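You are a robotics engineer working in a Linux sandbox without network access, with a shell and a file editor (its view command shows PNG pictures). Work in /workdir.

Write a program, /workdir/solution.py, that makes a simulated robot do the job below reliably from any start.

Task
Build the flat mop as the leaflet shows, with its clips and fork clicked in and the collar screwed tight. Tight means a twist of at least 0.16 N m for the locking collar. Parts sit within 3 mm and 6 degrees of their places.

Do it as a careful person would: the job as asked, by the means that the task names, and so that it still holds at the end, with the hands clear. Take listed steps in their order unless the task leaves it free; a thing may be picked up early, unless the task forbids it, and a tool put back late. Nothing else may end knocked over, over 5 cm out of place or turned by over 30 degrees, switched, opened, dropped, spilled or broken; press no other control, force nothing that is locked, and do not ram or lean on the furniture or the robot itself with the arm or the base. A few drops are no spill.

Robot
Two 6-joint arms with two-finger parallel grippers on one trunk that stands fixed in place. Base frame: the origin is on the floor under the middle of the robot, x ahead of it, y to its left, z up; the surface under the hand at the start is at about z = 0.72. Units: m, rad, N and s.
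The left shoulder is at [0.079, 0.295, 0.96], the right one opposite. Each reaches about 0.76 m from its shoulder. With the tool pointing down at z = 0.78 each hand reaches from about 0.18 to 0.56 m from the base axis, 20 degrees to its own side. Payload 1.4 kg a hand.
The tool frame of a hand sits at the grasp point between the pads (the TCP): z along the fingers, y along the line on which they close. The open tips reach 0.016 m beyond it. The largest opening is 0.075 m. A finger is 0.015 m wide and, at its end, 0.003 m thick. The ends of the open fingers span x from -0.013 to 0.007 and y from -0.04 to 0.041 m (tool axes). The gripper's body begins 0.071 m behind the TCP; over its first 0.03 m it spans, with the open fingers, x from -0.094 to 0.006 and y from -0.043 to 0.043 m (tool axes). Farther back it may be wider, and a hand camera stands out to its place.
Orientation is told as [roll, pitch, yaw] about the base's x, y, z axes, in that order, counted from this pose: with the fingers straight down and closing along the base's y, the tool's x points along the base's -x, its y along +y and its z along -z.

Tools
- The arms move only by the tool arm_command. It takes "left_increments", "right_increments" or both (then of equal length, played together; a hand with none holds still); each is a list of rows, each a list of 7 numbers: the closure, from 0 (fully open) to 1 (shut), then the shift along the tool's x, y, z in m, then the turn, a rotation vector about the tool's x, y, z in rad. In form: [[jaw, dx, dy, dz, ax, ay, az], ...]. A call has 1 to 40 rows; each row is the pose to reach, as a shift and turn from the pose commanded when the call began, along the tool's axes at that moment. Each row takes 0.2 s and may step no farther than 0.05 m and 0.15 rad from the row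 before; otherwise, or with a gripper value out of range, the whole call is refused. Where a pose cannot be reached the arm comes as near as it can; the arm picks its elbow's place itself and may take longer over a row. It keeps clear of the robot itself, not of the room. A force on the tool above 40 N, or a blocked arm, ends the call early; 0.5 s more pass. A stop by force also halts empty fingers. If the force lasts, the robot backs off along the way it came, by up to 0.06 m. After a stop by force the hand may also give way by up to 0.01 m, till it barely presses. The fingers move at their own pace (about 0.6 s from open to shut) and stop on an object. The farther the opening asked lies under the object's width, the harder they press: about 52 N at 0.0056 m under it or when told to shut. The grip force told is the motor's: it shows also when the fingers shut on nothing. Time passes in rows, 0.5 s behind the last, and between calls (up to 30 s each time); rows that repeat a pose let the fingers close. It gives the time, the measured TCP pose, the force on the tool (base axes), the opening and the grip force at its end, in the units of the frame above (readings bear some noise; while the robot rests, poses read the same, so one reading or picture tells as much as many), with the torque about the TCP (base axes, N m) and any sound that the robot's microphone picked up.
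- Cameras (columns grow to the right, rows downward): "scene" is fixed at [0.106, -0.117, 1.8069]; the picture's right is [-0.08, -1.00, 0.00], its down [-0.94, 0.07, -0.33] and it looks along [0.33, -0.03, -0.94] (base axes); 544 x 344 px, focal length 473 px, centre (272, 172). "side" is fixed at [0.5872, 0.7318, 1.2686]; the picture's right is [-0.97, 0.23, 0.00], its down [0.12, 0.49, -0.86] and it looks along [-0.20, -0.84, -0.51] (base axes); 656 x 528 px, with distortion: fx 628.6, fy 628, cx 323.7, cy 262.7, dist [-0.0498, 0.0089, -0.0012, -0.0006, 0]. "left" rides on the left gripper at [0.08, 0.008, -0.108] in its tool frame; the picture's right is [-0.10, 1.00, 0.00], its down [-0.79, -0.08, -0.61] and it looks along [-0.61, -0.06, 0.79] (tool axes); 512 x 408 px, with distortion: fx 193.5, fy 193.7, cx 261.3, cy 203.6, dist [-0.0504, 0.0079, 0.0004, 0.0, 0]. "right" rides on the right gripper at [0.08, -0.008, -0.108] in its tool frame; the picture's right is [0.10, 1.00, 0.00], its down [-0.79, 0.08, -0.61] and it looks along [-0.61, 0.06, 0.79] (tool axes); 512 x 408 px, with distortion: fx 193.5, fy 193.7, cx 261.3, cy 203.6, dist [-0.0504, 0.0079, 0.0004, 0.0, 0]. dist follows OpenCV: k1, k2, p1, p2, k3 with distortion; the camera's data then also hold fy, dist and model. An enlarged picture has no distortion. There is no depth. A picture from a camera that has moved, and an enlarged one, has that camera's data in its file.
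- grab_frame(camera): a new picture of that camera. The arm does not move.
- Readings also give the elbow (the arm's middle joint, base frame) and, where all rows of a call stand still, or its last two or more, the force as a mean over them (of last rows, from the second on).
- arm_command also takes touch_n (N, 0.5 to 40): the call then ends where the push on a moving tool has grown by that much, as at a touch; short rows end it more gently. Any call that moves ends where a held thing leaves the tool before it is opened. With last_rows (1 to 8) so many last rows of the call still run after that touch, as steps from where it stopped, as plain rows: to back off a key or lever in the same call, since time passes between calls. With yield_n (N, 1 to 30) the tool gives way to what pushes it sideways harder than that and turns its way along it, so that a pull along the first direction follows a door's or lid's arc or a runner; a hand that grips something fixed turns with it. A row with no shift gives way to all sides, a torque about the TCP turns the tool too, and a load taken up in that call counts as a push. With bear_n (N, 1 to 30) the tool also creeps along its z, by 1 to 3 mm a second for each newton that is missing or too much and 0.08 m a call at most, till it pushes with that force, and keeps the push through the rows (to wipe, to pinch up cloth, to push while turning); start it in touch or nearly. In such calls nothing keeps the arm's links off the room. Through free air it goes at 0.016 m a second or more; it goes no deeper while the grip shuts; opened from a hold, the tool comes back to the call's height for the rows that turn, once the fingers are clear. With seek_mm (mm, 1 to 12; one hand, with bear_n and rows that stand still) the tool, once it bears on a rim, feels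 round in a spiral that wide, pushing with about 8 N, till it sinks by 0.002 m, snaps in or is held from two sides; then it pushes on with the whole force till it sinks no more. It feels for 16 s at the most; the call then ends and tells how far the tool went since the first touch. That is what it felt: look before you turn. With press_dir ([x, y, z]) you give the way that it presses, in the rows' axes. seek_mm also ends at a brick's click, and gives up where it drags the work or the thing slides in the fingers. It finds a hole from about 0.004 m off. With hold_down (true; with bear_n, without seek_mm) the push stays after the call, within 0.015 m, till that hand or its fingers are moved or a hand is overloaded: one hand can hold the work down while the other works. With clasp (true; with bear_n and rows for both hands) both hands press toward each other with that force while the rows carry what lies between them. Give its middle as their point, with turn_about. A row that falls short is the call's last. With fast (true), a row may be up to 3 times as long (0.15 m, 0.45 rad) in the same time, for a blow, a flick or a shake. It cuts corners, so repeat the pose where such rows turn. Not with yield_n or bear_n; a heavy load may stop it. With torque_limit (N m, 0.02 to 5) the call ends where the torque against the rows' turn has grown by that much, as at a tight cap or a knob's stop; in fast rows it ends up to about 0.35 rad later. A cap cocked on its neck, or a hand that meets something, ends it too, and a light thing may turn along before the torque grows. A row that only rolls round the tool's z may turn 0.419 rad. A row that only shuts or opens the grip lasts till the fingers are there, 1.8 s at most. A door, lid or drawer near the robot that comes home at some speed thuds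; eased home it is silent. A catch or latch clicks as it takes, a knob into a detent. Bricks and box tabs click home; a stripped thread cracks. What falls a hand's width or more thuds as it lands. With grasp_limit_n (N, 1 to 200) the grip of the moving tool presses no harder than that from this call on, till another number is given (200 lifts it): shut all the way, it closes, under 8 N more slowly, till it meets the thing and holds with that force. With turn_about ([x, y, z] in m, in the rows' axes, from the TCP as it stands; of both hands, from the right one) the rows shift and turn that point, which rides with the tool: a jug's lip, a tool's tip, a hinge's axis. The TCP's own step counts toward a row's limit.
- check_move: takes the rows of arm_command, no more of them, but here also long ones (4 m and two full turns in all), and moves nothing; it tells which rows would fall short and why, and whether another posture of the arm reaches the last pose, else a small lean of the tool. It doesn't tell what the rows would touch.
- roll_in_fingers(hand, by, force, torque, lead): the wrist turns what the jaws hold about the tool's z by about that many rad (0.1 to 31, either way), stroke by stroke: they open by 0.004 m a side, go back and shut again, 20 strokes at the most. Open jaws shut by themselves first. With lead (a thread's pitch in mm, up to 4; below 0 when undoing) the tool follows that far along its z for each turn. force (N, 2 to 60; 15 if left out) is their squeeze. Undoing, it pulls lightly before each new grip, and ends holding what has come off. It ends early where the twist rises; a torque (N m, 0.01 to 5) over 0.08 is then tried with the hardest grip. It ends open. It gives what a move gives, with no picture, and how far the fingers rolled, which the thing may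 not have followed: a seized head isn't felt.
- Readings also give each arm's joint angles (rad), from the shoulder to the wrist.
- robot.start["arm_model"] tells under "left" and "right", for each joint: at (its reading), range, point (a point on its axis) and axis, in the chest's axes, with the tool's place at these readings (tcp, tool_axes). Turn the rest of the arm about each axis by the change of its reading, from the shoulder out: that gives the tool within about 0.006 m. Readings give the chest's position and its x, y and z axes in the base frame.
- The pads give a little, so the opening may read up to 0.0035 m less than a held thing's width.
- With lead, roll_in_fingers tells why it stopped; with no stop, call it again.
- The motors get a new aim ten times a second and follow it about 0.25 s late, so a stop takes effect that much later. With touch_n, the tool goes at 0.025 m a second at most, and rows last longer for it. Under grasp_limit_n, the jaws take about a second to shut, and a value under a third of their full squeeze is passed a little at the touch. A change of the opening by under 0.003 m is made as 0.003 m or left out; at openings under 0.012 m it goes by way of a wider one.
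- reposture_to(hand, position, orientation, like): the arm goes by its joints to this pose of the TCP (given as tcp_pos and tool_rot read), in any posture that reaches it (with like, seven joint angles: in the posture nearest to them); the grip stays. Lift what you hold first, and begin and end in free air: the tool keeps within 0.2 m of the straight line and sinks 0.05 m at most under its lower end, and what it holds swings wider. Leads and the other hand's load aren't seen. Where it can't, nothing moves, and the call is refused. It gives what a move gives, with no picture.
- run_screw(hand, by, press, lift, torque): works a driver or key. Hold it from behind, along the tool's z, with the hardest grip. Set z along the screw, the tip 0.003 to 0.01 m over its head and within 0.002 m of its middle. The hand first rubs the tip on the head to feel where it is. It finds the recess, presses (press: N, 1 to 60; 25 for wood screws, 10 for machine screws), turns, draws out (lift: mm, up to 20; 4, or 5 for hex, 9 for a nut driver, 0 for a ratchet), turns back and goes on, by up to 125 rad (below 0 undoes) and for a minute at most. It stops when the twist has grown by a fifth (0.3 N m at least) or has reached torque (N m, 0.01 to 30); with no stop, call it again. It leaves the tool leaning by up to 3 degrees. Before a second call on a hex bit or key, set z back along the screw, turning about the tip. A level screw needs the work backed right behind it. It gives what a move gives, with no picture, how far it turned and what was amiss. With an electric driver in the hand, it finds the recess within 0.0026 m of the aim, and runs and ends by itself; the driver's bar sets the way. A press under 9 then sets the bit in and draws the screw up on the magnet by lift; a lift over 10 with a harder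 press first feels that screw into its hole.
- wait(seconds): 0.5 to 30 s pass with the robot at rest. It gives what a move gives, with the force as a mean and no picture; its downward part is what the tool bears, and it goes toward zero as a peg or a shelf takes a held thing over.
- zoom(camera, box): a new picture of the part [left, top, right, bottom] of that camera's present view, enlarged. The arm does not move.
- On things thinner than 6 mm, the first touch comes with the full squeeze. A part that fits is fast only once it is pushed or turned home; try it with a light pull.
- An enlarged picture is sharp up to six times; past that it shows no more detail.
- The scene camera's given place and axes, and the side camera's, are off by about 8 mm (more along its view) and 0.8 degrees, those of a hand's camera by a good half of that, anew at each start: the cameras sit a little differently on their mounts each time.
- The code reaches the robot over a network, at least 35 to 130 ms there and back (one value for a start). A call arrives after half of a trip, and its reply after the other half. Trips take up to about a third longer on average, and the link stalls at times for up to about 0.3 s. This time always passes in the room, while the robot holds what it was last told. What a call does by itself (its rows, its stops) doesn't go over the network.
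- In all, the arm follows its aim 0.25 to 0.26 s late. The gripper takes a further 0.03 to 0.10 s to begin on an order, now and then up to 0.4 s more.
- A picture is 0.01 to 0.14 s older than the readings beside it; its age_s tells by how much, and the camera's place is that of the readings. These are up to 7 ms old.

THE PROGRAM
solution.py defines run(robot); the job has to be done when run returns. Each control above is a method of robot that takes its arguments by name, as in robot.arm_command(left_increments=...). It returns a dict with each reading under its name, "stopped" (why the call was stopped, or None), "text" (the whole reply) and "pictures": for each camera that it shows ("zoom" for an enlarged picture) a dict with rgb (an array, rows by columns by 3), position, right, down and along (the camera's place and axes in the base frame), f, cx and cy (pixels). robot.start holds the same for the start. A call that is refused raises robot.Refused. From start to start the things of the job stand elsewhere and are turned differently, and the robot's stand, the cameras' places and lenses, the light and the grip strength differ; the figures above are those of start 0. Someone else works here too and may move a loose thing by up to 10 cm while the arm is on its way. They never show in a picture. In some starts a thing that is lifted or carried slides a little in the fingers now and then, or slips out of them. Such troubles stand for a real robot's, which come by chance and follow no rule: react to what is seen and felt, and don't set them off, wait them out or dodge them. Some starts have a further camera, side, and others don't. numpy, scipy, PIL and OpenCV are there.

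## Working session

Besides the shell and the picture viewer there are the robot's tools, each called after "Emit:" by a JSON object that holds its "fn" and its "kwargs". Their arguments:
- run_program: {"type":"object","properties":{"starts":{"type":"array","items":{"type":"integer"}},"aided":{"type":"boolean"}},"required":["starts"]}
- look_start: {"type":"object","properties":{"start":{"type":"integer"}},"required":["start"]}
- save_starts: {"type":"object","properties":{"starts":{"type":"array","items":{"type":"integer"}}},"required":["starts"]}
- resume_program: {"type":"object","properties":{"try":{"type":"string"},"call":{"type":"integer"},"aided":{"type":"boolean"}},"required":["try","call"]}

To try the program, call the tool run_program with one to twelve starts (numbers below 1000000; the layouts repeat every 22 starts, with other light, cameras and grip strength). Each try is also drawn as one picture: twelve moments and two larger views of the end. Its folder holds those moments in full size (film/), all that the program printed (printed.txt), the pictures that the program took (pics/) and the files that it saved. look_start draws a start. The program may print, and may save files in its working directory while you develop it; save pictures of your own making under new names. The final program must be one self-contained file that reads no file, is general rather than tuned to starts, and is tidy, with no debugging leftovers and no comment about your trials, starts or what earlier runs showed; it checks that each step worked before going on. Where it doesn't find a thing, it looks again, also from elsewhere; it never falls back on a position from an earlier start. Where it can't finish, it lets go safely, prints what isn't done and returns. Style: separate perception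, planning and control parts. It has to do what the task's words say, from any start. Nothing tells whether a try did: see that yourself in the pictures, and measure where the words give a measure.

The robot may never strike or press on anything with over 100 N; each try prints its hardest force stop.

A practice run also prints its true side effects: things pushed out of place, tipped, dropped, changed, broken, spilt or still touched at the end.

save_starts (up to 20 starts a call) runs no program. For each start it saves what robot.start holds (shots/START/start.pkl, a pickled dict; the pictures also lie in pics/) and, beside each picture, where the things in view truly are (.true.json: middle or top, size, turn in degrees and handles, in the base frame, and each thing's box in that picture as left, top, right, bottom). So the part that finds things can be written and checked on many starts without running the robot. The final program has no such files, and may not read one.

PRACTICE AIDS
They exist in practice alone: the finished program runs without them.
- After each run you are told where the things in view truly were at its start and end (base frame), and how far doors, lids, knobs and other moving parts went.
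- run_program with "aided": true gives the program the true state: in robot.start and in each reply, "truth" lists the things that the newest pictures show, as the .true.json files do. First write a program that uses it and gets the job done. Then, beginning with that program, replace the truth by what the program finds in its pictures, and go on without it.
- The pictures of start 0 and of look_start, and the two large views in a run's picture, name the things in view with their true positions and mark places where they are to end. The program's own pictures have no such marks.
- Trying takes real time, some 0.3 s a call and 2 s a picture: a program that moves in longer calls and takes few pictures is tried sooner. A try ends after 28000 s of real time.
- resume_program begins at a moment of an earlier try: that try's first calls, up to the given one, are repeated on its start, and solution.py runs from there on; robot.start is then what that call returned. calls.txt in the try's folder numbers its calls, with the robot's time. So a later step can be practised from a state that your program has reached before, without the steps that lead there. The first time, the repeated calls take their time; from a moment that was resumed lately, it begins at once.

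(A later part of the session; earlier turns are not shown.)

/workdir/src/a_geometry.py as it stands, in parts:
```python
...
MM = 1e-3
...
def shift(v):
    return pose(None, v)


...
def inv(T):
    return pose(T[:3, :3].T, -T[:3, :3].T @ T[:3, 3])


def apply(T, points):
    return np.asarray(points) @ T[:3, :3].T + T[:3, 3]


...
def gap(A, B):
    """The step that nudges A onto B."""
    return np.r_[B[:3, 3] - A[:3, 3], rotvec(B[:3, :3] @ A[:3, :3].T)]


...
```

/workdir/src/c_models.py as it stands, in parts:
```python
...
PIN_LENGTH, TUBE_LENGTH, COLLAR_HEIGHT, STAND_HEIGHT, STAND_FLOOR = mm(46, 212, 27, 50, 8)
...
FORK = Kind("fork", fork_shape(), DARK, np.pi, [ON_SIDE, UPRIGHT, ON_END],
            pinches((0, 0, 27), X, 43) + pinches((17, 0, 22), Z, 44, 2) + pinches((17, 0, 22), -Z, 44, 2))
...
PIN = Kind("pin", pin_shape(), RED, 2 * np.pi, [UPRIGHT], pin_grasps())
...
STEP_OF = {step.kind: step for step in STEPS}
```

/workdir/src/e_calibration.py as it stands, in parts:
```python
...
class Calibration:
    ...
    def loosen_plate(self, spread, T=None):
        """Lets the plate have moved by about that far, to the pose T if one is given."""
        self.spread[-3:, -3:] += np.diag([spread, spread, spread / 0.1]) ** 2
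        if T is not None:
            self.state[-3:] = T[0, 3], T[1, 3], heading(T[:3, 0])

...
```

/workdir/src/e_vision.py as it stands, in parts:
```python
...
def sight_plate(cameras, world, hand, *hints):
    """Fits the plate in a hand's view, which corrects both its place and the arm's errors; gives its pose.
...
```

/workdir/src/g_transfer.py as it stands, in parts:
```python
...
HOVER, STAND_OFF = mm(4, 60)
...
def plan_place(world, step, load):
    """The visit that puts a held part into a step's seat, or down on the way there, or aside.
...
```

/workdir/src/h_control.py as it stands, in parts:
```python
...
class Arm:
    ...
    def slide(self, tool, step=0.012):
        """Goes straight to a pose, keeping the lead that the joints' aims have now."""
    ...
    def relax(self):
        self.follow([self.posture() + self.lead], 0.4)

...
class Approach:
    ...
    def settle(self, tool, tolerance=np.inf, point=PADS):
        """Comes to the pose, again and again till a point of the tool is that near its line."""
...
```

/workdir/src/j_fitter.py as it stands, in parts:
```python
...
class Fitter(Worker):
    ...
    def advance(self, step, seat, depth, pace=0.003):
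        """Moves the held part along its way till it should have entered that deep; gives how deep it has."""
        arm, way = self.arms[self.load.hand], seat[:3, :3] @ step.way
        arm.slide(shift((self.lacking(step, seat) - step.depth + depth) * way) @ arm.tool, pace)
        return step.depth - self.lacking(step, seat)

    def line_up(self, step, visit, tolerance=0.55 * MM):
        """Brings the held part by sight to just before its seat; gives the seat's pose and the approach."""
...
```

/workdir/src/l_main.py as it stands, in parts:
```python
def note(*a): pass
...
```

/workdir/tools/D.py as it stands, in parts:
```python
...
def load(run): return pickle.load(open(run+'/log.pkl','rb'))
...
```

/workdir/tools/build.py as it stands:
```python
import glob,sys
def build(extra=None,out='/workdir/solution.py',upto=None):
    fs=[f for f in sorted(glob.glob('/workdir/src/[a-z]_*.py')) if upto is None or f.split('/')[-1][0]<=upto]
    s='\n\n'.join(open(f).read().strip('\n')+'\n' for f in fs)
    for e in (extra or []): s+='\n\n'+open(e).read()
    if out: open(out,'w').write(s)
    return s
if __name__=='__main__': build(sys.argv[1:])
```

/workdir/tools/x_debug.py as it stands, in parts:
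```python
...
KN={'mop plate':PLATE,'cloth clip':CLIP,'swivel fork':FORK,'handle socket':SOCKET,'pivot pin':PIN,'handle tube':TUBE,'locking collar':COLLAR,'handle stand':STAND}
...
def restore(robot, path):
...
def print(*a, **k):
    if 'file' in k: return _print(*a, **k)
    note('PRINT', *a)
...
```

```bash
cd /workdir; for r in runs/031_start* runs/033_start*; do echo "== $r"; awk '/plan /{p=$0} /IN pin/{if(p!=""){print p; p=""}; print} /SEATED pin/{print}' $r/log.txt | sed 's/ [0-9]*s\]/]/; s/  */ /g' | cut -c1-150 | head -14; done
```

```text
== runs/031_start10
[483] plan r54 cost 3.008 at [ 0.48 -0.15 0.77] spare 150
[493] IN pin entered 6.238 of 7.000 [ 0.28 0.53 -1.3 ]
[495] IN pin entered 14.242 of 17.000 [ 2.63 1.54 -0.61]
[497] IN pin entered 17.736 of 29.000 [ 3.71 1.42 -3.3 ]
[516] IN pin entered 4.322 of 7.000 [ 3.01 0.79 -1.2 ]
[518] IN pin entered 4.633 of 17.000 [ 4.94 0.57 -4.99]
[532] IN pin entered 5.857 of 7.000 [ 1.63 -1.2 -0.3 ]
[534] IN pin entered 17.618 of 17.000 [ 1.52 0.1 -1.2 ]
[536] IN pin entered 29.249 of 29.000 [ 1.74 -0.12 -0.1 ]
[538] IN pin entered 38.764 of 41.000 [ 3.34 -0.51 -1.6 ]
[545] SEATED pin [-10.48 1.07 -0.93 4.17 -0.78 -0.38] 0.826 err [0.9 4. 3. ] true [0.532, -0.132, 0.761] yaw -153.0 tilt 3
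[567] SEATED pin [ 0.08 0.72 -2.44 -1.89 -0.75 -0.66] 0.875 err [-3.2 1.2 2. ] true [0.537, -0.13, 0.762] yaw -153.0 tilt 3
== runs/031_start11
[403] plan r26 cost 1.136 at [ 0.44 -0.13 0.77] spare 177
[412] IN pin entered 1.133 of 7.000 [ 3.61 0.25 -2.01]
[427] IN pin entered 0.231 of 7.000 [ 3.62 0.85 -3.32]
[441] IN pin entered 6.056 of 7.000 [ 2.6 -0.01 0.7 ]
[443] IN pin entered 17.645 of 17.000 [ 1.72 0.53 -0.2 ]
[445] IN pin entered 28.770 of 29.000 [ 1.49 -0.36 0.6 ]
[447] IN pin entered 41.712 of 41.000 [ 1.16 1.35 -0.4 ]
[454] SEATED pin [-0.78 -0.19 -1.64 -6.09 0.16 0.26] 0.716 err [-5. 2.5 1.4] true [0.475, -0.127, 0.762] yaw -177.0 tilt 6
[465] SEATED pin [-0.92 -0.46 -1.31 1.48 -0.25 -0.78] 0.845 err [-4.7 2.6 1.2] true [0.475, -0.127, 0.762] yaw -177.0 tilt 4
== runs/031_start12
== runs/031_start13
[341] plan r0 cost 0.000 at [ 0.4 -0.22 0.77] spare 177
[355] IN pin entered 5.860 of 7.000 [0.85 1.34 0.5 ]
[357] IN pin entered 16.604 of 17.000 [-0.03 0.8 1.1 ]
[359] IN pin entered 26.288 of 29.000 [0.99 0.14 1.6 ]
[361] IN pin entered 39.631 of 41.000 [ 1.3 -2.56 1.39]
[368] SEATED pin [-1.1 0.43 -2.14 -1.29 -1.22 -0.92] 0.859 err [3.8 2.3 1.3] true [0.4, -0.198, 0.762] yaw -93.0 tilt 7
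== runs/031_start14
[310] plan r0 cost 0.000 at [ 0.35 -0.03 0.78] spare 111
[322] IN pin entered 7.414 of 7.000 [ 1.43 -1.59 0. ]
[324] IN pin entered 16.707 of 17.000 [ 2.06 -2.02 0.29]
[326] IN pin entered 28.559 of 29.000 [ 0.73 -0.45 0.3 ]
[328] IN pin entered 40.635 of 41.000 [ 1.57 -0.81 0.7 ]
[335] SEATED pin [-0.51 0.18 0.09 -0.05 -0.04 0.14] 0.179 err [-0.3 -0.4 0.9] true [0.359, -0.052, 0.762] yaw 101.0 tilt 4
[339] SEATED pin [-0.58 -0.64 -0.05 4.11 -0.15 -0.05] 0.928 err [-3. -3. 1.2] true [0.359, -0.052, 0.762] yaw 101.0 tilt 4
[353] SEATED pin [-0.53 -0.7 -1.3 -2.82 -1. 0.34] 0.308 err [-0.9 0. 1.2] true [0.359, -0.053, 0.762] yaw 101.0 tilt 4
[356] SEATED pin [ 0.07 -0.35 -1.23 2.16 -1.75 0.72] 0.799 err [-0.9 -0.2 1.4] true [0.359, -0.053, 0.762] yaw 101.0 tilt 4
== runs/031_start9
[299] plan r11 cost 0.076 at [ 0.36 -0.45 0.77] spare 192
[311] IN pin entered -0.709 of 7.000 [3.26 0.83 0.69]
[329] IN pin entered -0.676 of 7.000 [ 2.32 1.2 -0. ]
[342] IN pin entered 4.786 of 7.000 [2.17 1.04 0.3 ]
[344] IN pin entered 15.733 of 17.000 [1.59 0.48 0.6 ]
[346] IN pin entered 29.563 of 29.000 [2.07 0.35 1.4 ]
[348] IN pin entered 41.268 of 41.000 [1.76 1.06 1.9 ]
[355] SEATED pin [-0.56 0.31 0.17 -0.36 -0.09 0.22] 0.247 err [4.5 2.3 0.8] true [0.352, -0.426, 0.762] yaw -74.0 tilt 3
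[358] SEATED pin [-0.62 0.16 -1.61 -5.73 -2.04 0.49] 0.883 err [4.4 2.9 0.9] true [0.352, -0.426, 0.762] yaw -74.0 tilt 3
[369] SEATED pin [-0.67 0.27 0.2 -0.37 -0.08 0.19] 0.216 err [4.6 2.6 1.1] true [0.352, -0.426, 0.762] yaw -74.0 tilt 3
[372] SEATED pin [ 0.38 -0.35 -1.16 -1.94 -1.72 0.42] 0.585 err [2.8 3.4 1.7] true [0.352, -0.426, 0.762] yaw -74.0 tilt 3
== runs/033_start22
[354] plan r0 cost 0.067 at [ 0.46 -0.13 0.78] spare 103
[390] IN pin entered 5.847 of 7.000 [ 0.66 -1.12 0.6 ]
[392] IN pin entered 14.891 of 17.000 [ 1.23 -1.75 -0.2 ]
[394] IN pin entered 29.205 of 29.000 [ 1.04 -1.64 0.5 ]
[396] IN pin entered 39.393 of 41.000 [ 0.79 -0.43 1.7 ]
[403] SEATED pin [-0.12 -0.4 -0.7 9.94 -2.56 0.95] 0.806 err [2.6 1.1 1.2] true [0.459, -0.1, 0.762] yaw -87.0 tilt 11
[417] SEATED pin [ 0.01 -0.4 -0.72 11.09 -2.16 0.91] 0.794 err [2.8 0.9 1. ] true [0.459, -0.1, 0.762] yaw -87.0 tilt 12
[431] SEATED pin [-0.12 -0.36 -0.73 5.96 -2.35 0.65] 0.751 err [2.7 0.7 1.2] true [0.459, -0.1, 0.762] yaw -87.0 tilt 7
[444] SEATED pin [-0.22 -0.39 -0.72 14.01 -2.43 1.69] 0.795 err [2.6 0.9 1.2] true [0.459, -0.1, 0.762] yaw -87.0 tilt 19
== runs/033_start23
[499] plan l7 cost 0.185 at [0.42 0.03 0.77] spare 67
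[522] IN pin entered 5.758 of 7.000 [ 2.7 -1.85 1.5 ]
[524] IN pin entered 18.430 of 17.000 [ 2.62 -1.55 0.6 ]
[526] IN pin entered 28.439 of 29.000 [ 2.1 -1.91 0.2 ]
[528] IN pin entered 40.057 of 41.000 [ 2.22 -1.62 0.59]
[535] SEATED pin [-0.47 0.08 0.02 0.21 -0.04 0.42] 0.193 err [-9.6 -0.1 1.3] true [0.408, 0.024, 0.762] yaw 4.0 tilt 2
[539] SEATED pin [-0.89 -0.42 -1.57 -2.25 -1.76 0.28] 0.674 err [-9.7 2.8 1.4] true [0.408, 0.024, 0.762] yaw 4.0 tilt 2
== runs/033_start24
[380] plan r0 cost 0.000 at [ 0.39 -0.09 0.77] spare 113
[401] IN pin entered -0.628 of 7.000 [3.71 0.12 0.9 ]
[417] IN pin entered -0.538 of 7.000 [2.84 0.6 0.5 ]
[438] IN pin entered 5.850 of 7.000 [ 2.49 -0.33 0.8 ]
[440] IN pin entered 17.684 of 17.000 [1.36 1.43 1.1 ]
[442] IN pin entered 28.440 of 29.000 [2.08 1.11 0.9 ]
[444] IN pin entered 40.608 of 41.000 [2.35 0.87 0.89]
[451] SEATED pin [-0.26 0.12 -0.7 -7.01 -3.11 -0.1 ] 0.682 err [7.4 1.7 1.1] true [0.352, -0.079, 0.762] yaw -16.0 tilt 11
[462] SEATED pin [-0.53 -0.1 -0.8 13.94 -2.76 0.9 ] 0.763 err [ 8.6 -0.4 1.2] true [0.353, -0.078, 0.762] yaw -16.0 tilt 17
[475] SEATED pin [-0.06 -0.06 -0.87 11.94 -2.72 0.56] 0.840 err [ 9.4 -0.3 1.6] true [0.352, -0.078, 0.762] yaw -16.0 tilt 14
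[487] SEATED pin [-0.71 -0.2 -0.77 -0.76 -2.8 0.09] 0.850 err [ 8.4 -0. 1.4] true [0.353, -0.078, 0.762] yaw -16.0 tilt 2
== runs/033_start25
[310] plan r11 cost 0.557 at [ 0.44 -0.04 0.78] spare 71
[319] IN pin entered -0.417 of 7.000 [ 5.31 -0.34 0.69]
[342] IN pin entered -0.516 of 7.000 [4.38 0.3 1.39]
[375] IN pin entered 5.653 of 7.000 [2.87 0.83 0.89]
[377] IN pin entered 15.750 of 17.000 [ 2.86 0.07 -0.1 ]
[379] IN pin entered 29.843 of 29.000 [ 2.18 0.26 -0.1 ]
[381] IN pin entered 40.052 of 41.000 [ 2.56 -0.12 0.8 ]
[388] SEATED pin [-0.99 -0.06 0.03 -0.13 -0.06 -0.28] 0.177 err [8.5 4.7 1. ] true [0.412, -0.058, 0.762] yaw 23.0 tilt 3
[391] SEATED pin [-0.33 -0.3 -0.58 -1.24 -2.5 -0.22] 0.881 err [8.9 2.3 1.4] true [0.412, -0.058, 0.762] yaw 23.0 tilt 3
== runs/033_start26
[376] plan r-3 cost 0.114 at [0.32 0. 0.77] spare 74
[392] IN pin entered 1.144 of 7.000 [ 3.73 -1.13 0.31]
[412] IN pin entered -0.176 of 7.000 [ 2.67 -0.53 1.3 ]
[427] IN pin entered 2.028 of 7.000 [ 3.52 -1.05 0.5 ]
[442] IN pin entered 3.167 of 7.000 [ 2.61 -0.94 1.2 ]
[460] IN pin entered 1.252 of 7.000 [ 3.72 -1.02 2. ]
[472] IN pin entered 4.195 of 7.000 [ 2.93 -1.1 0.4 ]
[474] IN pin entered 9.679 of 17.000 [ 3.85 -0.31 0.4 ]
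[490] IN pin entered -0.289 of 7.000 [ 3.95 -1.3 0.21]
[506] IN pin entered 5.719 of 7.000 [ 2.41 -1.96 0.71]
[508] IN pin entered 9.660 of 17.000 [ 3.39 -0.65 0.2 ]
[529] plan r-4 cost 0.113 at [0.32 0. 0.77] spare 74
[543] IN pin entered 1.097 of 7.000 [ 3.52 -0.04 0.7 ]
[563] IN pin entered -0.339 of 7.000 [3.91 0.1 0.21]
== runs/033_start27
[394] plan r26 cost 1.397 at [ 0.38 -0.12 0.78] spare 191
[411] IN pin entered 7.815 of 7.000 [ 1.96 -0.4 0.2 ]
[413] IN pin entered 16.426 of 17.000 [0.9 0.43 0.1 ]
[415] IN pin entered 27.152 of 29.000 [0.65 0.68 0.4 ]
[417] IN pin entered 38.901 of 41.000 [ 2.55 -0.01 -0.5 ]
[426] SEATED pin [-12.24 0.05 -0.06 -20.83 -0.36 -0.06] 0.896 err [11.3 0.8 1.6] true [0.391, -0.116, 0.762] yaw -168.0 tilt 23
[452] SEATED pin [-8.66 0.17 -1.11 6.41 -2.36 -0.38] 0.775 err [7.1 2. 0.6] true [0.395, -0.114, 0.763] yaw -169.0 tilt 6
[478] SEATED pin [-7.17 -0.63 -0.23 -5.26 -1.07 1.13] 0.883 err [6.9 1. 0.5] true [0.398, -0.113, 0.763] yaw -167.0 tilt 8
[506] SEATED pin [-4.82 -0.59 -0.06 -6.9 -1.8 0.87] 0.775 err [4.7 1.9 0.1] true [0.401, -0.113, 0.763] yaw -167.0 tilt 7
[524] plan l-11 cost 0.214 at [ 0.38 -0.12 0.78] spare 44
[536] IN pin entered 2.332 of 7.000 [ 0.94 -3.27 -0.2 ]
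[554] IN pin entered 6.809 of 7.000 [ 0.75 -3.22 -0.71]
[556] IN pin entered 16.486 of 17.000 [ 0.55 -0.32 -0.5 ]
[558] IN pin entered 29.107 of 29.000 [ 1.37 -2.23 -0.11]
```

```bash
cd /workdir; cat src/b_kinematics.py; grep -h "heard" runs/033_start2[2-5]/log.txt | sed 's/.*heard/heard/' | cut -c1-80 | sort | uniq -c
```

```text
# =============================================================================
# The arms' kinematics
# =============================================================================

HANDS = ("left", "right")
ARM_BASE = {"left": np.array([0.06, 0.3, 0.96]), "right": np.array([0.06, -0.3, 0.96])}
TOOL_DOWN = np.diag([-1.0, 1.0, -1.0])
SHOULDER_OUT, UPPER_ARM, FOREARM, FOREARM_BEND = 0.02, 0.264, 0.25224, 0.24017
WRIST_LINK = 0.074
WRIST_IN_TOOL = np.array([-0.044, 0.0, -0.1663])
JOINT_AXES = np.array([Z, Y, Y, Y, X, Z])
JOINT_STIFFNESS = np.array([80.0, 80, 80, 12, 12, 12])
JOINT_LOW = np.array([-2.58, -1.535, FOREARM_BEND, -1.535, -1.535, -2.059])
JOINT_HIGH = np.array([2.58, 2.059, 3.054, 1.535, 1.535, 2.059])


def tool_pose(p, yaw=0.0, tilt=0.0):
    """Fingers closing level; a positive tilt points them along the yaw with the camera below."""
    return pose(rot(Z * yaw) @ rot(-Y * tilt) @ TOOL_DOWN, p)


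def links(hand, q):
    """The frames (..., 7, 4, 4) behind each of the six joints and at the tool, for angles (..., 6)."""
    offsets = (ARM_BASE[hand], SHOULDER_OUT * X, UPPER_ARM * Z, FOREARM * rot(-Y * FOREARM_BEND)[:, 2],
               WRIST_LINK * Z, 0 * Z)
    frames = [np.eye(4)]
    for k, (offset, axis) in enumerate(zip(offsets, JOINT_AXES)):
        frames.append(frames[-1] @ transforms(spins(axis, q[..., k]), offset))
    return np.stack(frames[1:] + [frames[-1] @ shift(-WRIST_IN_TOOL)], axis=-3)


def forward(hand, q):
    return links(hand, np.asarray(q))[..., -1, :, :]


def give(hand, q, point, force):
    """By how much the joints' aims must lead them for the hand to exert this force at a point."""
    frames = links(hand, q)[:6]
    axes = (frames[:, :3, :3] @ JOINT_AXES[..., None])[..., 0]
    return (axes * np.cross(point - frames[:, :3, 3], force)).sum(axis=1) / JOINT_STIFFNESS


def inverse(hand, T):
    """Elbow-up joint angles for poses (..., 4, 4), and the spare reach."""
    R = T[..., :3, :3]
    wrist = T[..., :3, 3] + R @ WRIST_IN_TOOL - ARM_BASE[hand]
    q0 = np.arctan2(wrist[..., 1], wrist[..., 0])
    out = np.stack([np.cos(q0), np.sin(q0), 0 * q0], axis=-1)
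    side = np.stack([-np.sin(q0), np.cos(q0), 0 * q0], axis=-1)
    lateral = np.einsum("...i,...ij->...j", side, R)
    pitch = wrap(np.arctan2((out * R[..., 2]).sum(-1), R[..., 2, 2]) - 2.4) + 2.4
    r = np.hypot(wrist[..., 0], wrist[..., 1]) - SHOULDER_OUT - WRIST_LINK * np.sin(pitch)
    h = wrist[..., 2] - WRIST_LINK * np.cos(pitch)
    span = np.hypot(r, h)
    bend = np.arccos(np.clip((span**2 - UPPER_ARM**2 - FOREARM**2) / (2 * UPPER_ARM * FOREARM), -1, 1))
    q1 = np.arctan2(r, h) - np.arctan2(FOREARM * np.sin(bend), UPPER_ARM + FOREARM * np.cos(bend))
    q2 = bend + FOREARM_BEND
    q = np.stack([q0, q1, q2, pitch - q1 - q2, -np.arcsin(np.clip(lateral[..., 2], -1, 1)),
                  np.arctan2(lateral[..., 0], lateral[..., 1])], axis=-1)
    return q, np.minimum(UPPER_ARM + FOREARM - span, span - 0.095)
     20 heard: snap
```

```bash
cd /workdir; for r in runs/031_start{9,10,11,13,14} runs/033_start2{2,3,4,5,7}; do echo "== $r"; awk '/ load [01]/{l=$0; sub(/.*err/,"err",l); h=""} /\] line /{m=$0; sub(/.*line/,"line",m)} /\] hop/{h=$0; sub(/.*hop/,"hop",h)} /settle/{s=$0; sub(/.*settle/,"",s)} /IN pin.*of 7/{e=$0; sub(/.*entered/,"",e); print e, "|", m, "|", h, s, "|", l}' $r/log.txt | sed 's/  */ /g; s/\[ /[/g; s/of 7.000//' | cut -c1-220 | head -8; done
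```

```text
== runs/031_start9
 -0.709  [3.26 0.83 0.69] | line 1 [0.92 -0.5 -0.07] [-0.15 -0. 0.12] | [0.21 1.06 0.03] | err [4.6 1.5 -0.3] true [0.366, -0.473, 0.763] yaw -74.0 tilt 1
 -0.676  [2.32 1.2 -0. ] | line 1 [0.61 0.32 0.11] [-0.11 -0.05 0.17] | hop [1.1 0. ] [-0.29 0.6 -0.68] | err [4.9 0.7 -1.1] true [0.365, -0.473, 0.764] yaw -74.0 tilt 1
 4.786  [2.17 1.04 0.3 ] | line 1 [1.31 0.04 -0.13] [-0.23 -0.16 0.3 ] | hop [-1.1 0. ] [-0.3 -0.2 -0.2] | err [4.9 0.5 -0.3] true [0.365, -0.472, 0.763] yaw -74.0 tilt 1
== runs/031_start10
 6.238  [0.28 0.53 -1.3 ] | line 1 [1.89 -0.26 0.52] [0.12 -0.15 -0.08] | [0.66 0.4 0.35] | err [-3.3 5.9 -9.3] true [0.475, -0.162, 0.773] yaw -153.0 tilt 18
 4.322  [3.01 0.79 -1.2 ] | line 1 [0.69 0.57 0.28] [-0.27 0.04 -0.07] | hop [1.1 0. ] [-0.16 0.06 0.32] | err [-5.3 4. -1.2] true [0.483, -0.156, 0.764] yaw -152.0 tilt 1
 5.857  [1.63 -1.2 -0.3 ] | line 1 [1.1 -0.62 0.2 ] [-0.15 0.14 -0. ] | hop [-1.1 0. ] [-0.39 -0.16 -0.2 ] | err [-5.7 3.4 -0.2] true [0.491, -0.153, 0.763] yaw -152.0 tilt 1
== runs/031_start11
 1.133  [3.61 0.25 -2.01] | line 1 [0.21 0.44 -0.12] [-0.03 -0.07 0.31] | [0.63 0.29 0.25] | err [-4.7 0.3 0.2] true [0.426, -0.128, 0.762] yaw -178.0 tilt 1
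 0.231  [3.62 0.85 -3.32] | line 1 [0.08 -0.14 0.13] [-0.01 0.22 0.17] | hop [1.1 0. ] [0.04 0.12 0.71] | err [-5. 0.5 0.1] true [0.426, -0.129, 0.762] yaw -177.0 tilt 1
 6.056  [2.6 -0.01 0.7 ] | line 1 [0.61 0.56 -0.21] [-0.07 0.1 -0.22] | hop [-1.1 0. ] [-0.3 0.17 -0.19] | err [-5.6 -0.2 0.1] true [0.427, -0.128, 0.762] yaw -177.0 tilt 1
== runs/031_start13
 5.860  [0.85 1.34 0.5 ] | line 2 [0.56 -0.47 -0.02] [0.03 -0.02 -0.01] | [0.2 0.41 -0.07] | err [3.8 0.7 -0.3] true [0.399, -0.249, 0.763] yaw -93.0 tilt 1
== runs/031_start14
 7.414  [1.43 -1.59 0. ] | line 1 [-0.81 0.06 -0.6 ] [-0.23 -0.01 -0.28] | [0.18 0.26 0.44] | err [-1.1 1.7 1.5] true [0.35, -0.004, 0.762] yaw 101.0 tilt 1
== runs/033_start22
 5.847  [0.66 -1.12 0.6 ] | line 4 [1.46 0.33 -0.18] [-0.05 -0.17 -0.04] | [-0.38 0.44 -0.34] | err [2.8 -0.5 0.6] true [0.461, -0.15, 0.762] yaw -88.0 tilt 0
== runs/033_start23
 5.758  [2.7 -1.85 1.5 ] | line 3 [-0.93 -0.12 -0.21] [-0.34 -0.07 -0.06] | [0.69 0.27 -0.06] | err [-8.9 -0.7 1. ] true [0.459, 0.028, 0.762] yaw 4.0 tilt 0
== runs/033_start24
 -0.628  [3.71 0.12 0.9 ] | line 2 [0.54 0.54 -0.21] [0.07 -0.11 -0.05] | [-0.65 -0.71 -0.04] | err [8.6 1.3 -0.1] true [0.401, -0.094, 0.763] yaw -16.0 tilt 0
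 -0.538  [2.84 0.6 0.5 ] | line 1 [0.88 0.18 0.18] [0.1 -0.07 0.21] | hop [1.1 0. ] [-0.92 -0.19 -0.2 ] | err [9.2 2. 0.1] true [0.4, -0.094, 0.763] yaw -16.0 tilt 0
 5.850  [2.49 -0.33 0.8 ] | line 2 [0.13 -0.22 -0.19] [0.14 -0.09 0.01] | hop [-1.1 0. ] [0.69 -0.43 0.38] | err [9. 1.2 -0.3] true [0.401, -0.093, 0.763] yaw -16.0 tilt 0
== runs/033_start25
 -0.417  [5.31 -0.34 0.69] | line 1 [-0.04 0.39 -0.56] [-0.08 -0.28 -0.15] | [-0.38 -0.32 0.28] | err [10.1 6.4 -0.5] true [0.458, -0.039, 0.763] yaw 23.0 tilt 1
 -0.516  [4.38 0.3 1.39] | line 2 [-1.03 0.11 0.47] [-0.36 0.23 -0.02] | hop [1.1 0. ] [0.15 -0. 0.03] | err [9.5 6.4 -0.4] true [0.459, -0.039, 0.764] yaw 23.0 tilt 1
 5.653  [2.87 0.83 0.89] | line 3 [-0.52 0.49 -0.41] [-0.06 0.17 -0.05] | hop [-1.1 0. ] [-0.2 0.08 -0.41] | err [9.5 5.8 -0.3] true [0.458, -0.039, 0.763] yaw 23.0 tilt 1
== runs/033_start27
 7.815  [1.96 -0.4 0.2 ] | line 2 [-0.42 -0.3 -0.01] [0.13 0. -0.08] | [-0.66 -0.43 -0.1 ] | err [4.4 0. -1.7] true [0.35, -0.125, 0.764] yaw -168.0 tilt 1
 2.332  [0.94 -3.27 -0.2 ] | line 1 [0.43 0.03 -0.09] [-0.23 -0.11 0.3 ] | [0.4 0.1 -0.26] | err [1.7 0.2 0.6] true [0.356, -0.121, 0.762] yaw -168.0 tilt 1
 6.809  [0.75 -3.22 -0.71] | line 1 [0.18 -0.15 0.09] [0.14 -0.08 0.24] | hop [1.1 0. ] [-0.92 0.09 -0.01] | err [1.4 -0.1 -0.3] true [0.356, -0.121, 0.763] yaw -168.0 tilt 1
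```

```bash
cd /workdir; ls runs/033_start25/ck_* runs/033_start24/ck_* | tr '\n' ' '; cat > tools/x_map.py <<'E'
def map_pin(w, offsets):
    step = STEP_OF[PIN]; visit = plan_place(w.world, step, w.load); arm = w.arms[visit.hand]
    seat, approach = w.line_up(step, visit)
    on_plate = min(step.seats, key=lambda T: np.linalg.norm(gap(w.world.plate @ T, seat)))
    tip = PIN_LENGTH * X
    def at():
        return (apply(inv(seat) @ arm.tool @ w.load.pose, tip)) * 1000
    def truth():
        d = {KN.get(t['name']): t for t in w.link.readings.get('truth', [])}
        if PIN not in d or FORK not in d: return ''
        return ((np.array(d[PIN]['centre']) - d[FORK]['centre']) @ seat[:3, :3] * 1000).round(1), d[PIN]['tilt']
    for dy, dz in offsets:
        target = seat @ shift((-step.depth - HOVER, dy * MM, dz * MM)) @ inv(w.load.pose)
        approach.settle(target, 0.6 * MM, apply(w.load.pose, tip))
        a = at(); tr = truth()
        w.advance(step, seat, 0 * MM); b = at()
        w.advance(step, seat, 5.5 * MM); F = arm.push @ seat[:3, :3]
        w.world.calibration.loosen_plate(3 * MM)
        seat = sight_plate(w.cameras, w.world, arm.hand, 0.01, (), w.load) @ on_plate
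        note('MAP', dy, dz, 'start', a, 'mouth', b, 'end', at(), 'F', F, tr)
        arm.relax()
        arm.slide(seat @ shift((-step.depth - 8 * MM, dy * MM, dz * MM)) @ inv(w.load.pose), 0.004)
E
cat > tools/x_full.py <<'E'
@guarded
def run(robot):
    w = restore(robot, '/workdir/runs/033_start25/ck_309.pkl')
    map_pin(w, [(0, z) for z in (0, -1, -2, -3, -4, 1, 2, 3, -0.5, -1.5, 0.5)] + [(y, -1) for y in (1, 2, 3, -1, -2, -3, 1.5, -1.5)] + [(1,0),(-1,0),(1,-2),(-1,-2)])
E
grep -n "CHECKPOINT" runs/033_start25/log.txt | tail -8
```

```text
runs/033_start24/ck_054.pkl runs/033_start24/ck_066.pkl runs/033_start24/ck_098.pkl runs/033_start24/ck_112.pkl runs/033_start24/ck_146.pkl runs/033_start24/ck_158.pkl runs/033_start24/ck_174.pkl runs/033_start24/ck_186.pkl runs/033_start24/ck_193.pkl runs/033_start24/ck_206.pkl runs/033_start24/ck_228.pkl runs/033_start24/ck_247.pkl runs/033_start24/ck_278.pkl runs/033_start24/ck_298.pkl runs/033_start24/ck_302.pkl runs/033_start24/ck_317.pkl runs/033_start24/ck_328.pkl runs/033_start24/ck_346.pkl runs/033_start24/ck_380.pkl runs/033_start24/ck_489.pkl runs/033_start24/ck_501.pkl runs/033_start24/ck_529.pkl runs/033_start24/ck_569.pkl runs/033_start24/ck_613.pkl runs/033_start25/ck_061.pkl runs/033_start25/ck_074.pkl runs/033_start25/ck_095.pkl runs/033_start25/ck_107.pkl runs/033_start25/ck_127.pkl runs/033_start25/ck_140.pkl runs/033_start25/ck_163.pkl runs/033_start25/ck_176.pkl runs/033_start25/ck_212.pkl runs/033_start25/ck_248.pkl runs/033_start25/ck_268.pkl runs/033_start25/ck_283.pkl runs/033_start25/ck_299.pkl runs/033_start25/ck_310.pkl runs/033_start25/ck_393.pkl runs/033_start25/ck_404.pkl runs/033_start25/ck_425.pkl runs/033_start25/ck_457.pkl runs/033_start25/ck_483.pkl 305:[283 27s] CHECKPOINT holding
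325:[299 28s] CHECKPOINT step 6
338:[310 29s] CHECKPOINT holding
450:[393 36s] CHECKPOINT step 7
463:[404 37s] CHECKPOINT holding
492:[425 39s] CHECKPOINT step 8
524:[457 51s] CHECKPOINT holding
560:[483 54s] CHECKPOINT screw
```

```bash
cd /workdir; sed -i 's/ck_309/ck_310/' tools/x_full.py; python tools/build.py tools/x_debug.py tools/x_map.py tools/x_full.py; sed -n 306,312p runs/033_start25/calls.txt | cut -c1-150
```

```text
306 500.0 s arm_command
307 501.4 s arm_command
308 502.4 s arm_command
309 504.1 s arm_command
310 504.2 s zoom
311 508.9 s arm_command
312 511.5 s arm_command
```

Emit:
{"fn": "resume_program", "kwargs": {"try": "033_start25", "call": 309, "aided": true}}

```text
start 25: the program ran to its end; ended at 836 s after 181 calls; force stops 0; side effects: fm pin is still touched; picture: runs/036_start25/film.png
truly, at the start (base frame, m): mop plate middle [0.403, -0.062, 0.729], turned 23.0 degrees; handle socket middle [0.653, -0.113, 0.759], turned -150.0 degrees; pivot pin middle [0.33, -0.218, 0.728], turned 58.0 degrees; handle tube middle [0.451, -0.297, 0.834], turned -61.0 degrees; cloth clip middle [0.364, 0.097, 0.73], turned 165.0 degrees; cloth clip middle [0.349, 0.241, 0.73], turned -179.0 degrees; cloth clip middle [0.501, 0.12, 0.73], turned 24.0 degrees; cloth clip middle [0.586, 0.044, 0.73], turned -141.0 degrees; swivel fork middle [0.517, 0.207, 0.736], turned -153.0 degrees; locking collar middle [0.637, -0.04, 0.733], turned -137.0 degrees; brown card box lid flap middle [0.533, 0.375, 0.721], turned to 0.0 degrees (shut 90.0, open 0.0); handle stand middle [0.451, -0.297, 0.745], turned -61.0 degrees; brown card box right lid wing middle [0.432, 0.471, 0.721], turned to 0.0 degrees (shut 90.0, open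 0.0); brown card box lid middle [0.533, 0.474, 0.721], turned to 0.0 degrees (shut 90.0, open 0.0); brown card box left lid wing middle [0.634, 0.471, 0.721], turned to 0.0 degrees (shut 90.0, open 0.0); brown card box right back ear middle [0.422, 0.578, 0.721], turned to 0.0 degrees (shut 90.0, open 0.0)
truly, at the end (base frame, m): mop plate middle [0.413, -0.054, 0.729], turned 23.0 degrees; handle socket middle [0.413, -0.054, 0.783], turned -157.0 degrees; pivot pin middle [0.462, -0.033, 0.761], turned 23.0 degrees; handle tube middle [0.451, -0.297, 0.834], turned -61.0 degrees; cloth clip middle [0.335, -0.113, 0.739], turned 12.0 degrees; cloth clip middle [0.509, -0.038, 0.739], turned -52.0 degrees; cloth clip middle [0.317, -0.07, 0.739], turned 16.0 degrees; cloth clip middle [0.491, 0.004, 0.739], turned -90.0 degrees; swivel fork middle [0.413, -0.054, 0.751], turned -157.0 degrees; locking collar middle [0.637, -0.04, 0.733], turned -137.0 degrees; handle stand middle [0.451, -0.297, 0.745], turned -61.0 degrees; brown card box right lid wing middle [0.432, 0.471, 0.721], turned to 0.0 degrees (shut 90.0, open 0.0); brown card box lid flap middle [0.533, 0.375, 0.721], turned to 0.0 degrees (shut 90.0, open 0.0); brown card box right back ear middle [0.422, 0.578, 0.721], turned to 0.0 degrees (shut 90.0, open 0.0); brown card box lid middle [0.533, 0.474, 0.721], turned to 0.0 degrees (shut 90.0, open 0.0)
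truly, parts that move: brown card box lid flap turns from 90 (shut) to 0 (open) degrees: 0 at the start, 0 to 0 on the way, 0 at the end; brown card box right lid wing turns from 90 (shut) to 0 (open) degrees: 0 at the start, 0 to 0 on the way, 0 at the end; brown card box lid turns from 90 (shut) to 0 (open) degrees: 0 at the start, 0 to 0 on the way, 0 at the end; brown card box left lid wing turns from 90 (shut) to 0 (open) degrees: 0 at the start, 0 to 0 on the way, 0 at the end; brown card box right back ear turns from 90 (shut) to 0 (open) degrees: 0 at the start, 0 to 0 on the way, 0 at the end; brown card box back wall turns from 90 (shut) to 0 (open) degrees: -0 at the start, -0 to -0 on the way, -0 at the end
```

```bash
cd /workdir; grep "MAP" runs/036_start25/log.txt | sed 's/ [0-9]*s\]/]/; s/  */ /g; s/\[ /[/g; s/array//' | cut -c1-200
```

```text
[323] MAP 0 0 start [-3.94 0.35 -0.21] mouth [-0.37 0.57 0.74] end [-0.41 0.05 1.29] F [4.23 0.46 1.2 ] (([-60.5, 1. , 13. ]), 1)
[331] MAP 0 -1 start [-4.09 -0.26 -0.68] mouth [-1.13 -1.22 0.34] end [-0.34 -1.91 0.67] F [3.9 -0.06 0.49] (([-60. , -0.1, 12.1]), 1)
[337] MAP 0 -2 start [-4.6 -0.41 -1.79] mouth [-0.51 -0.36 -0.46] end [3.5 -0.53 -1.71] F [2.38 -0.81 1.1 ] (([-60.9, 0.2, 11.1]), 1)
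[344] MAP 0 -3 start [-4.6 0.06 -2.59] mouth [-2.9 -0.3 -1.93] end [11.88 0.35 -2.63] F [1.59 0.4 0.5 ] (([-57. , 1.7, 10.1]), 1)
[351] MAP 0 -4 start [-4.4 -0.17 -3.42] mouth [-2.81 -0.26 -3.26] end [11.03 0.12 -2.71] F [2.28 -0.02 -0.02] (([-56.4, 0.6, 9.4]), 1)
[361] MAP 0 1 start [-4.25 0.11 -0.18] mouth [-2.7 -0.47 2.13] end [-1.82 -0.6 2.64] F [10.71 0.8 1.09] (([-57.4, 1. , 12. ]), 1)
[368] MAP 0 2 start [-3.74 0.26 2.08] mouth [-1.66 -0.44 3.97] end [-0.4 -0.76 4.25] F [3.16 0.24 0.83] (([-57.9, 0.2, 14.4]), 1)
[374] MAP 0 3 start [-3.68 0.11 3.44] mouth [-0.81 0.44 4.14] end [-0.37 -0.36 5.18] F [4.84 -0.91 -0.31] (([-59.6, 0.9, 16.2]), 1)
[381] MAP 0 -0.500 start [-3.31 -0.08 -0.62] mouth [-1.1 -0.1 0.92] end [-0.42 -0.47 0.95] F [4.37 0.27 0.09] (([-58.7, 0.6, 12.1]), 1)
[391] MAP 0 -1.500 start [-3.34 -0.09 -2.04] mouth [-1.24 -0.4 -0.71] end [0.82 -1.02 -1.34] F [4.02 -0.54 0.89] (([-58.7, 0.4, 10.1]), 1)
[399] MAP 0 0.500 start [-4.25 -0.04 0.91] mouth [-0.47 -0.19 1.43] end [-0.39 -1.31 1.55] F [3.74 -0.42 0.09] (([-59.6, 0.8, 13.1]), 1)
[409] MAP 1 -1 start [-4.82 0.35 -0.35] mouth [0.26 0.19 -0.38] end [0.8 -0.22 -0.99] F [3.37 -1.02 1.79] (([-60.9, 0.2, 12.1]), 1)
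[416] MAP 2 -1 start [-4.48 2.41 -0.4 ] mouth [-0.61 0.68 0.64] end [-0.38 -0.35 1.5 ] F [5.51 0.88 0.08] (([-59.7, 3.1, 12.2]), 1)
[423] MAP 3 -1 start [-4.25 2.5 -0.72] mouth [-0.44 2.22 -0.47] end [-0.4 2.02 0.56] F [3.25 -0.54 -0.6 ] (([-59.7, 3. , 12. ]), 1)
[431] MAP -1 -1 start [-3.97 -0.59 -0.72] mouth [-1.68 -1.46 0.24] end [-0.35 -1.55 0.49] F [4.31 0.64 0.99] (([-60. , -0.1, 12.1]), 1)
[437] MAP -2 -1 start [-4.14 -2.36 -0.77] mouth [-1.13 -2.51 0.06] end [-0.4 -3.03 0.79] F [3.81 -0.01 0.99] (([-59.5, -1.6, 12.1]), 1)
[448] MAP -3 -1 start [-4.86 -4.05 0.4 ] mouth [-0.67 -3.29 0.57] end [-0.44 -3.7 1.06] F [3.43 0.38 1.09] (([-60.2, -3.5, 13.1]), 1)
[455] MAP 1.500 -1 start [-3.88 2.06 -1.39] mouth [-0.61 1.16 -0.06] end [-0.39 0.63 0.27] F [9.91 2.27 1.29] (([-58.8, 2.5, 11. ]), 1)
[463] MAP -1.500 -1 start [-3.93 -1.25 -0.97] mouth [-0.38 -1.6 -1.35] end [-0.17 -1.8 -0.66] F [3.27 0.01 0.9 ] (([-59.1, -0.7, 12.1]), 1)
[469] MAP 1 0 start [-4.51 0.58 -0.06] mouth [-0.43 0.73 0.05] end [-0.38 0.5 0.95] F [3.7 0.25 0.3 ] (([-59.6, 0.7, 13.1]), 1)
[475] MAP -1 0 start [-3.92 -0.8 0.15] mouth [-0.68 -1.4 0.55] end [-0.46 -2.06 1.04] F [3.31 0.09 0.69] (([-59.1, -0.6, 13.1]), 1)
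[483] MAP 1 -2 start [-4.13 0.65 -1.65] mouth [-0.2 1.11 -1.12] end [3.91 0.47 -1.9 ] F [3.17 0.27 1.2 ] (([-59.2, 1.5, 11.1]), 1)
[489] MAP -1 -2 start [-3.82 -0.99 -2.04] mouth [-2.41 -1.46 -1.56] end [7.34 -0.7 -2.83] F [2.79 -0.11 1.49] (([-56.8, -0.5, 10.1]), 2)
```

```bash
cd /workdir; ls runs/033_start22; for r in runs/031_start{9,10,11,13,14} runs/033_start2{2,3,4,5,7}; do echo "$r $(grep 'SEATED pin' $r/log.txt | tail -1 | sed 's/.*true/true/')"; f=$(ls $r/pics/*.true.json 2>/dev/null | tail -1); [ -n "$f" ] && python -c "
import json,sys
d=json.load(open('$f'))
print('   ', '$f', [(t['name'],t.get('tilt')) for t in (d if isinstance(d,list) else d['things']) if 'pin' in t['name']])"; done
```

```text
calls.txt
ck_052.pkl
ck_065.pkl
ck_083.pkl
ck_096.pkl
ck_115.pkl
ck_150.pkl
ck_177.pkl
ck_212.pkl
ck_237.pkl
ck_253.pkl
ck_279.pkl
ck_292.pkl
ck_313.pkl
ck_354.pkl
ck_446.pkl
ck_461.pkl
ck_492.pkl
ck_524.pkl
ck_554.pkl
film
film.png
fit_004_plate.jpg
fit_007_fingertips.jpg
fit_008_plate.jpg
fit_012_fingertips.jpg
fit_013_plate.jpg
fit_023_plate.jpg
fit_026_plate.jpg
fit_028_plate.jpg
fit_030_plate.jpg
fit_033_plate.jpg
fit_035_plate.jpg
fit_037_plate.jpg
fit_039_plate.jpg
fit_042_plate.jpg
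fit_044_plate.jpg
fit_056_thing.jpg
fit_065_load.jpg
fit_068_load.jpg
fit_069_plate.jpg
fit_073_load.jpg
fit_074_plate.jpg
fit_082_plate.jpg
fit_083_seated.jpg
fit_087_thing.jpg
fit_096_load.jpg
fit_099_load.jpg
fit_100_plate.jpg
fit_105_load.jpg
fit_106_plate.jpg
fit_114_plate.jpg
fit_115_seated.jpg
fit_120_thing.jpg
fit_129_load.jpg
fit_131_load.jpg
fit_137_thing.jpg
fit_141_thing.jpg
fit_150_load.jpg
fit_153_load.jpg
fit_154_plate.jpg
fit_160_load.jpg
fit_161_plate.jpg
fit_167_load.jpg
fit_168_plate.jpg
fit_176_plate.jpg
fit_177_seated.jpg
fit_183_thing.jpg
fit_191_load.jpg
fit_193_load.jpg
fit_199_thing.jpg
fit_204_thing.jpg
fit_212_load.jpg
fit_215_load.jpg
fit_216_plate.jpg
fit_222_load.jpg
fit_223_plate.jpg
fit_227_load.jpg
fit_228_plate.jpg
fit_236_plate.jpg
fit_237_seated.jpg
fit_243_thing.jpg
fit_253_load.jpg
fit_257_load.jpg
fit_258_plate.jpg
fit_263_load.jpg
fit_264_plate.jpg
fit_267_load.jpg
fit_268_plate.jpg
fit_278_plate.jpg
fit_279_seated.jpg
fit_284_thing.jpg
fit_292_load.jpg
fit_295_load.jpg
fit_296_plate.jpg
fit_299_load.jpg
fit_300_plate.jpg
fit_304_load.jpg
fit_305_plate.jpg
fit_312_plate.jpg
fit_313_seated.jpg
fit_319_thing.jpg
fit_329_load.jpg
fit_331_load.jpg
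fit_339_thing.jpg
fit_345_thing.jpg
fit_354_load.jpg
fit_358_load.jpg
fit_359_plate.jpg
fit_365_load.jpg
fit_366_plate.jpg
fit_373_load.jpg
fit_374_plate.jpg
fit_380_load.jpg
fit_381_plate.jpg
fit_387_load.jpg
fit_388_plate.jpg
fit_390_plate.jpg
fit_392_plate.jpg
fit_394_plate.jpg
fit_396_plate.jpg
fit_402_plate.jpg
fit_403_seated.jpg
fit_407_plate.jpg
fit_416_plate.jpg
fit_417_seated.jpg
fit_421_plate.jpg
fit_430_plate.jpg
fit_431_seated.jpg
fit_435_plate.jpg
fit_443_plate.jpg
fit_444_seated.jpg
fit_445_plate.jpg
fit_446_seated.jpg
fit_451_thing.jpg
fit_461_load.jpg
fit_464_load.jpg
fit_465_plate.jpg
fit_471_load.jpg
fit_472_plate.jpg
fit_477_load.jpg
fit_478_plate.jpg
fit_483_load.jpg
fit_484_plate.jpg
fit_491_plate.jpg
fit_492_seated.jpg
fit_496_thing.jpg
fit_504_load.jpg
fit_507_load.jpg
fit_513_thing.jpg
fit_517_thing.jpg
fit_524_load.jpg
fit_527_load.jpg
fit_528_plate.jpg
fit_528_tube.jpg
fit_536_load.jpg
fit_538_load.jpg
fit_540_load.jpg
fit_542_load.jpg
fit_544_load.jpg
fit_546_load.jpg
fit_553_plate.jpg
fit_554_seated.jpg
fit_558_plate.jpg
fit_584_plate.jpg
fit_587_plate.jpg
fit_620_plate.jpg
fit_654_plate.jpg
fit_687_plate.jpg
fit_720_plate.jpg
fit_752_plate.jpg
fit_783_plate.jpg
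fit_817_plate.jpg
fit_853_plate.jpg
fit_885_plate.jpg
fit_886_seated.jpg
log.txt
pics
printed.txt
rec
solution.py
runs/031_start9 true [0.352, -0.426, 0.762] yaw -74.0 tilt 3
runs/031_start10 true [0.537, -0.13, 0.762] yaw -153.0 tilt 3
runs/031_start11 true [0.475, -0.127, 0.762] yaw -177.0 tilt 4
runs/031_start13 true [0.4, -0.198, 0.762] yaw -93.0 tilt 7
runs/031_start14 true [0.359, -0.053, 0.762] yaw 101.0 tilt 4
runs/033_start22 true [0.459, -0.1, 0.762] yaw -87.0 tilt 19
runs/033_start23 true [0.408, 0.024, 0.762] yaw 4.0 tilt 2
runs/033_start24 true [0.353, -0.078, 0.762] yaw -16.0 tilt 2
runs/033_start25 true [0.412, -0.058, 0.762] yaw 23.0 tilt 3
runs/033_start27 true [0.405, -0.111, 0.763] yaw -169.0 tilt 3
```

```bash
cd /workdir; ls runs/033_start22/film; python -c "
import cv2
a=cv2.imread('runs/033_start22/fit_444_seated.jpg'); b=cv2.imread('runs/033_start22/fit_885_plate.jpg'); c=cv2.imread('runs/033_start22/fit_553_plate.jpg')
import numpy as np
h=420
ims=[cv2.resize(i,(int(i.shape[1]*h/i.shape[0]),h)) for i in (a,c,b)]
cv2.imwrite('/tmp/v.png',np.hstack(ims))"
```

```text
00_0s.png
01_51s.png
02_90s.png
03_148s.png
04_236s.png
05_364s.png
06_503s.png
07_692s.png
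08_856s.png
09_1053s.png
10_1230s.png
11_1459s.png
```

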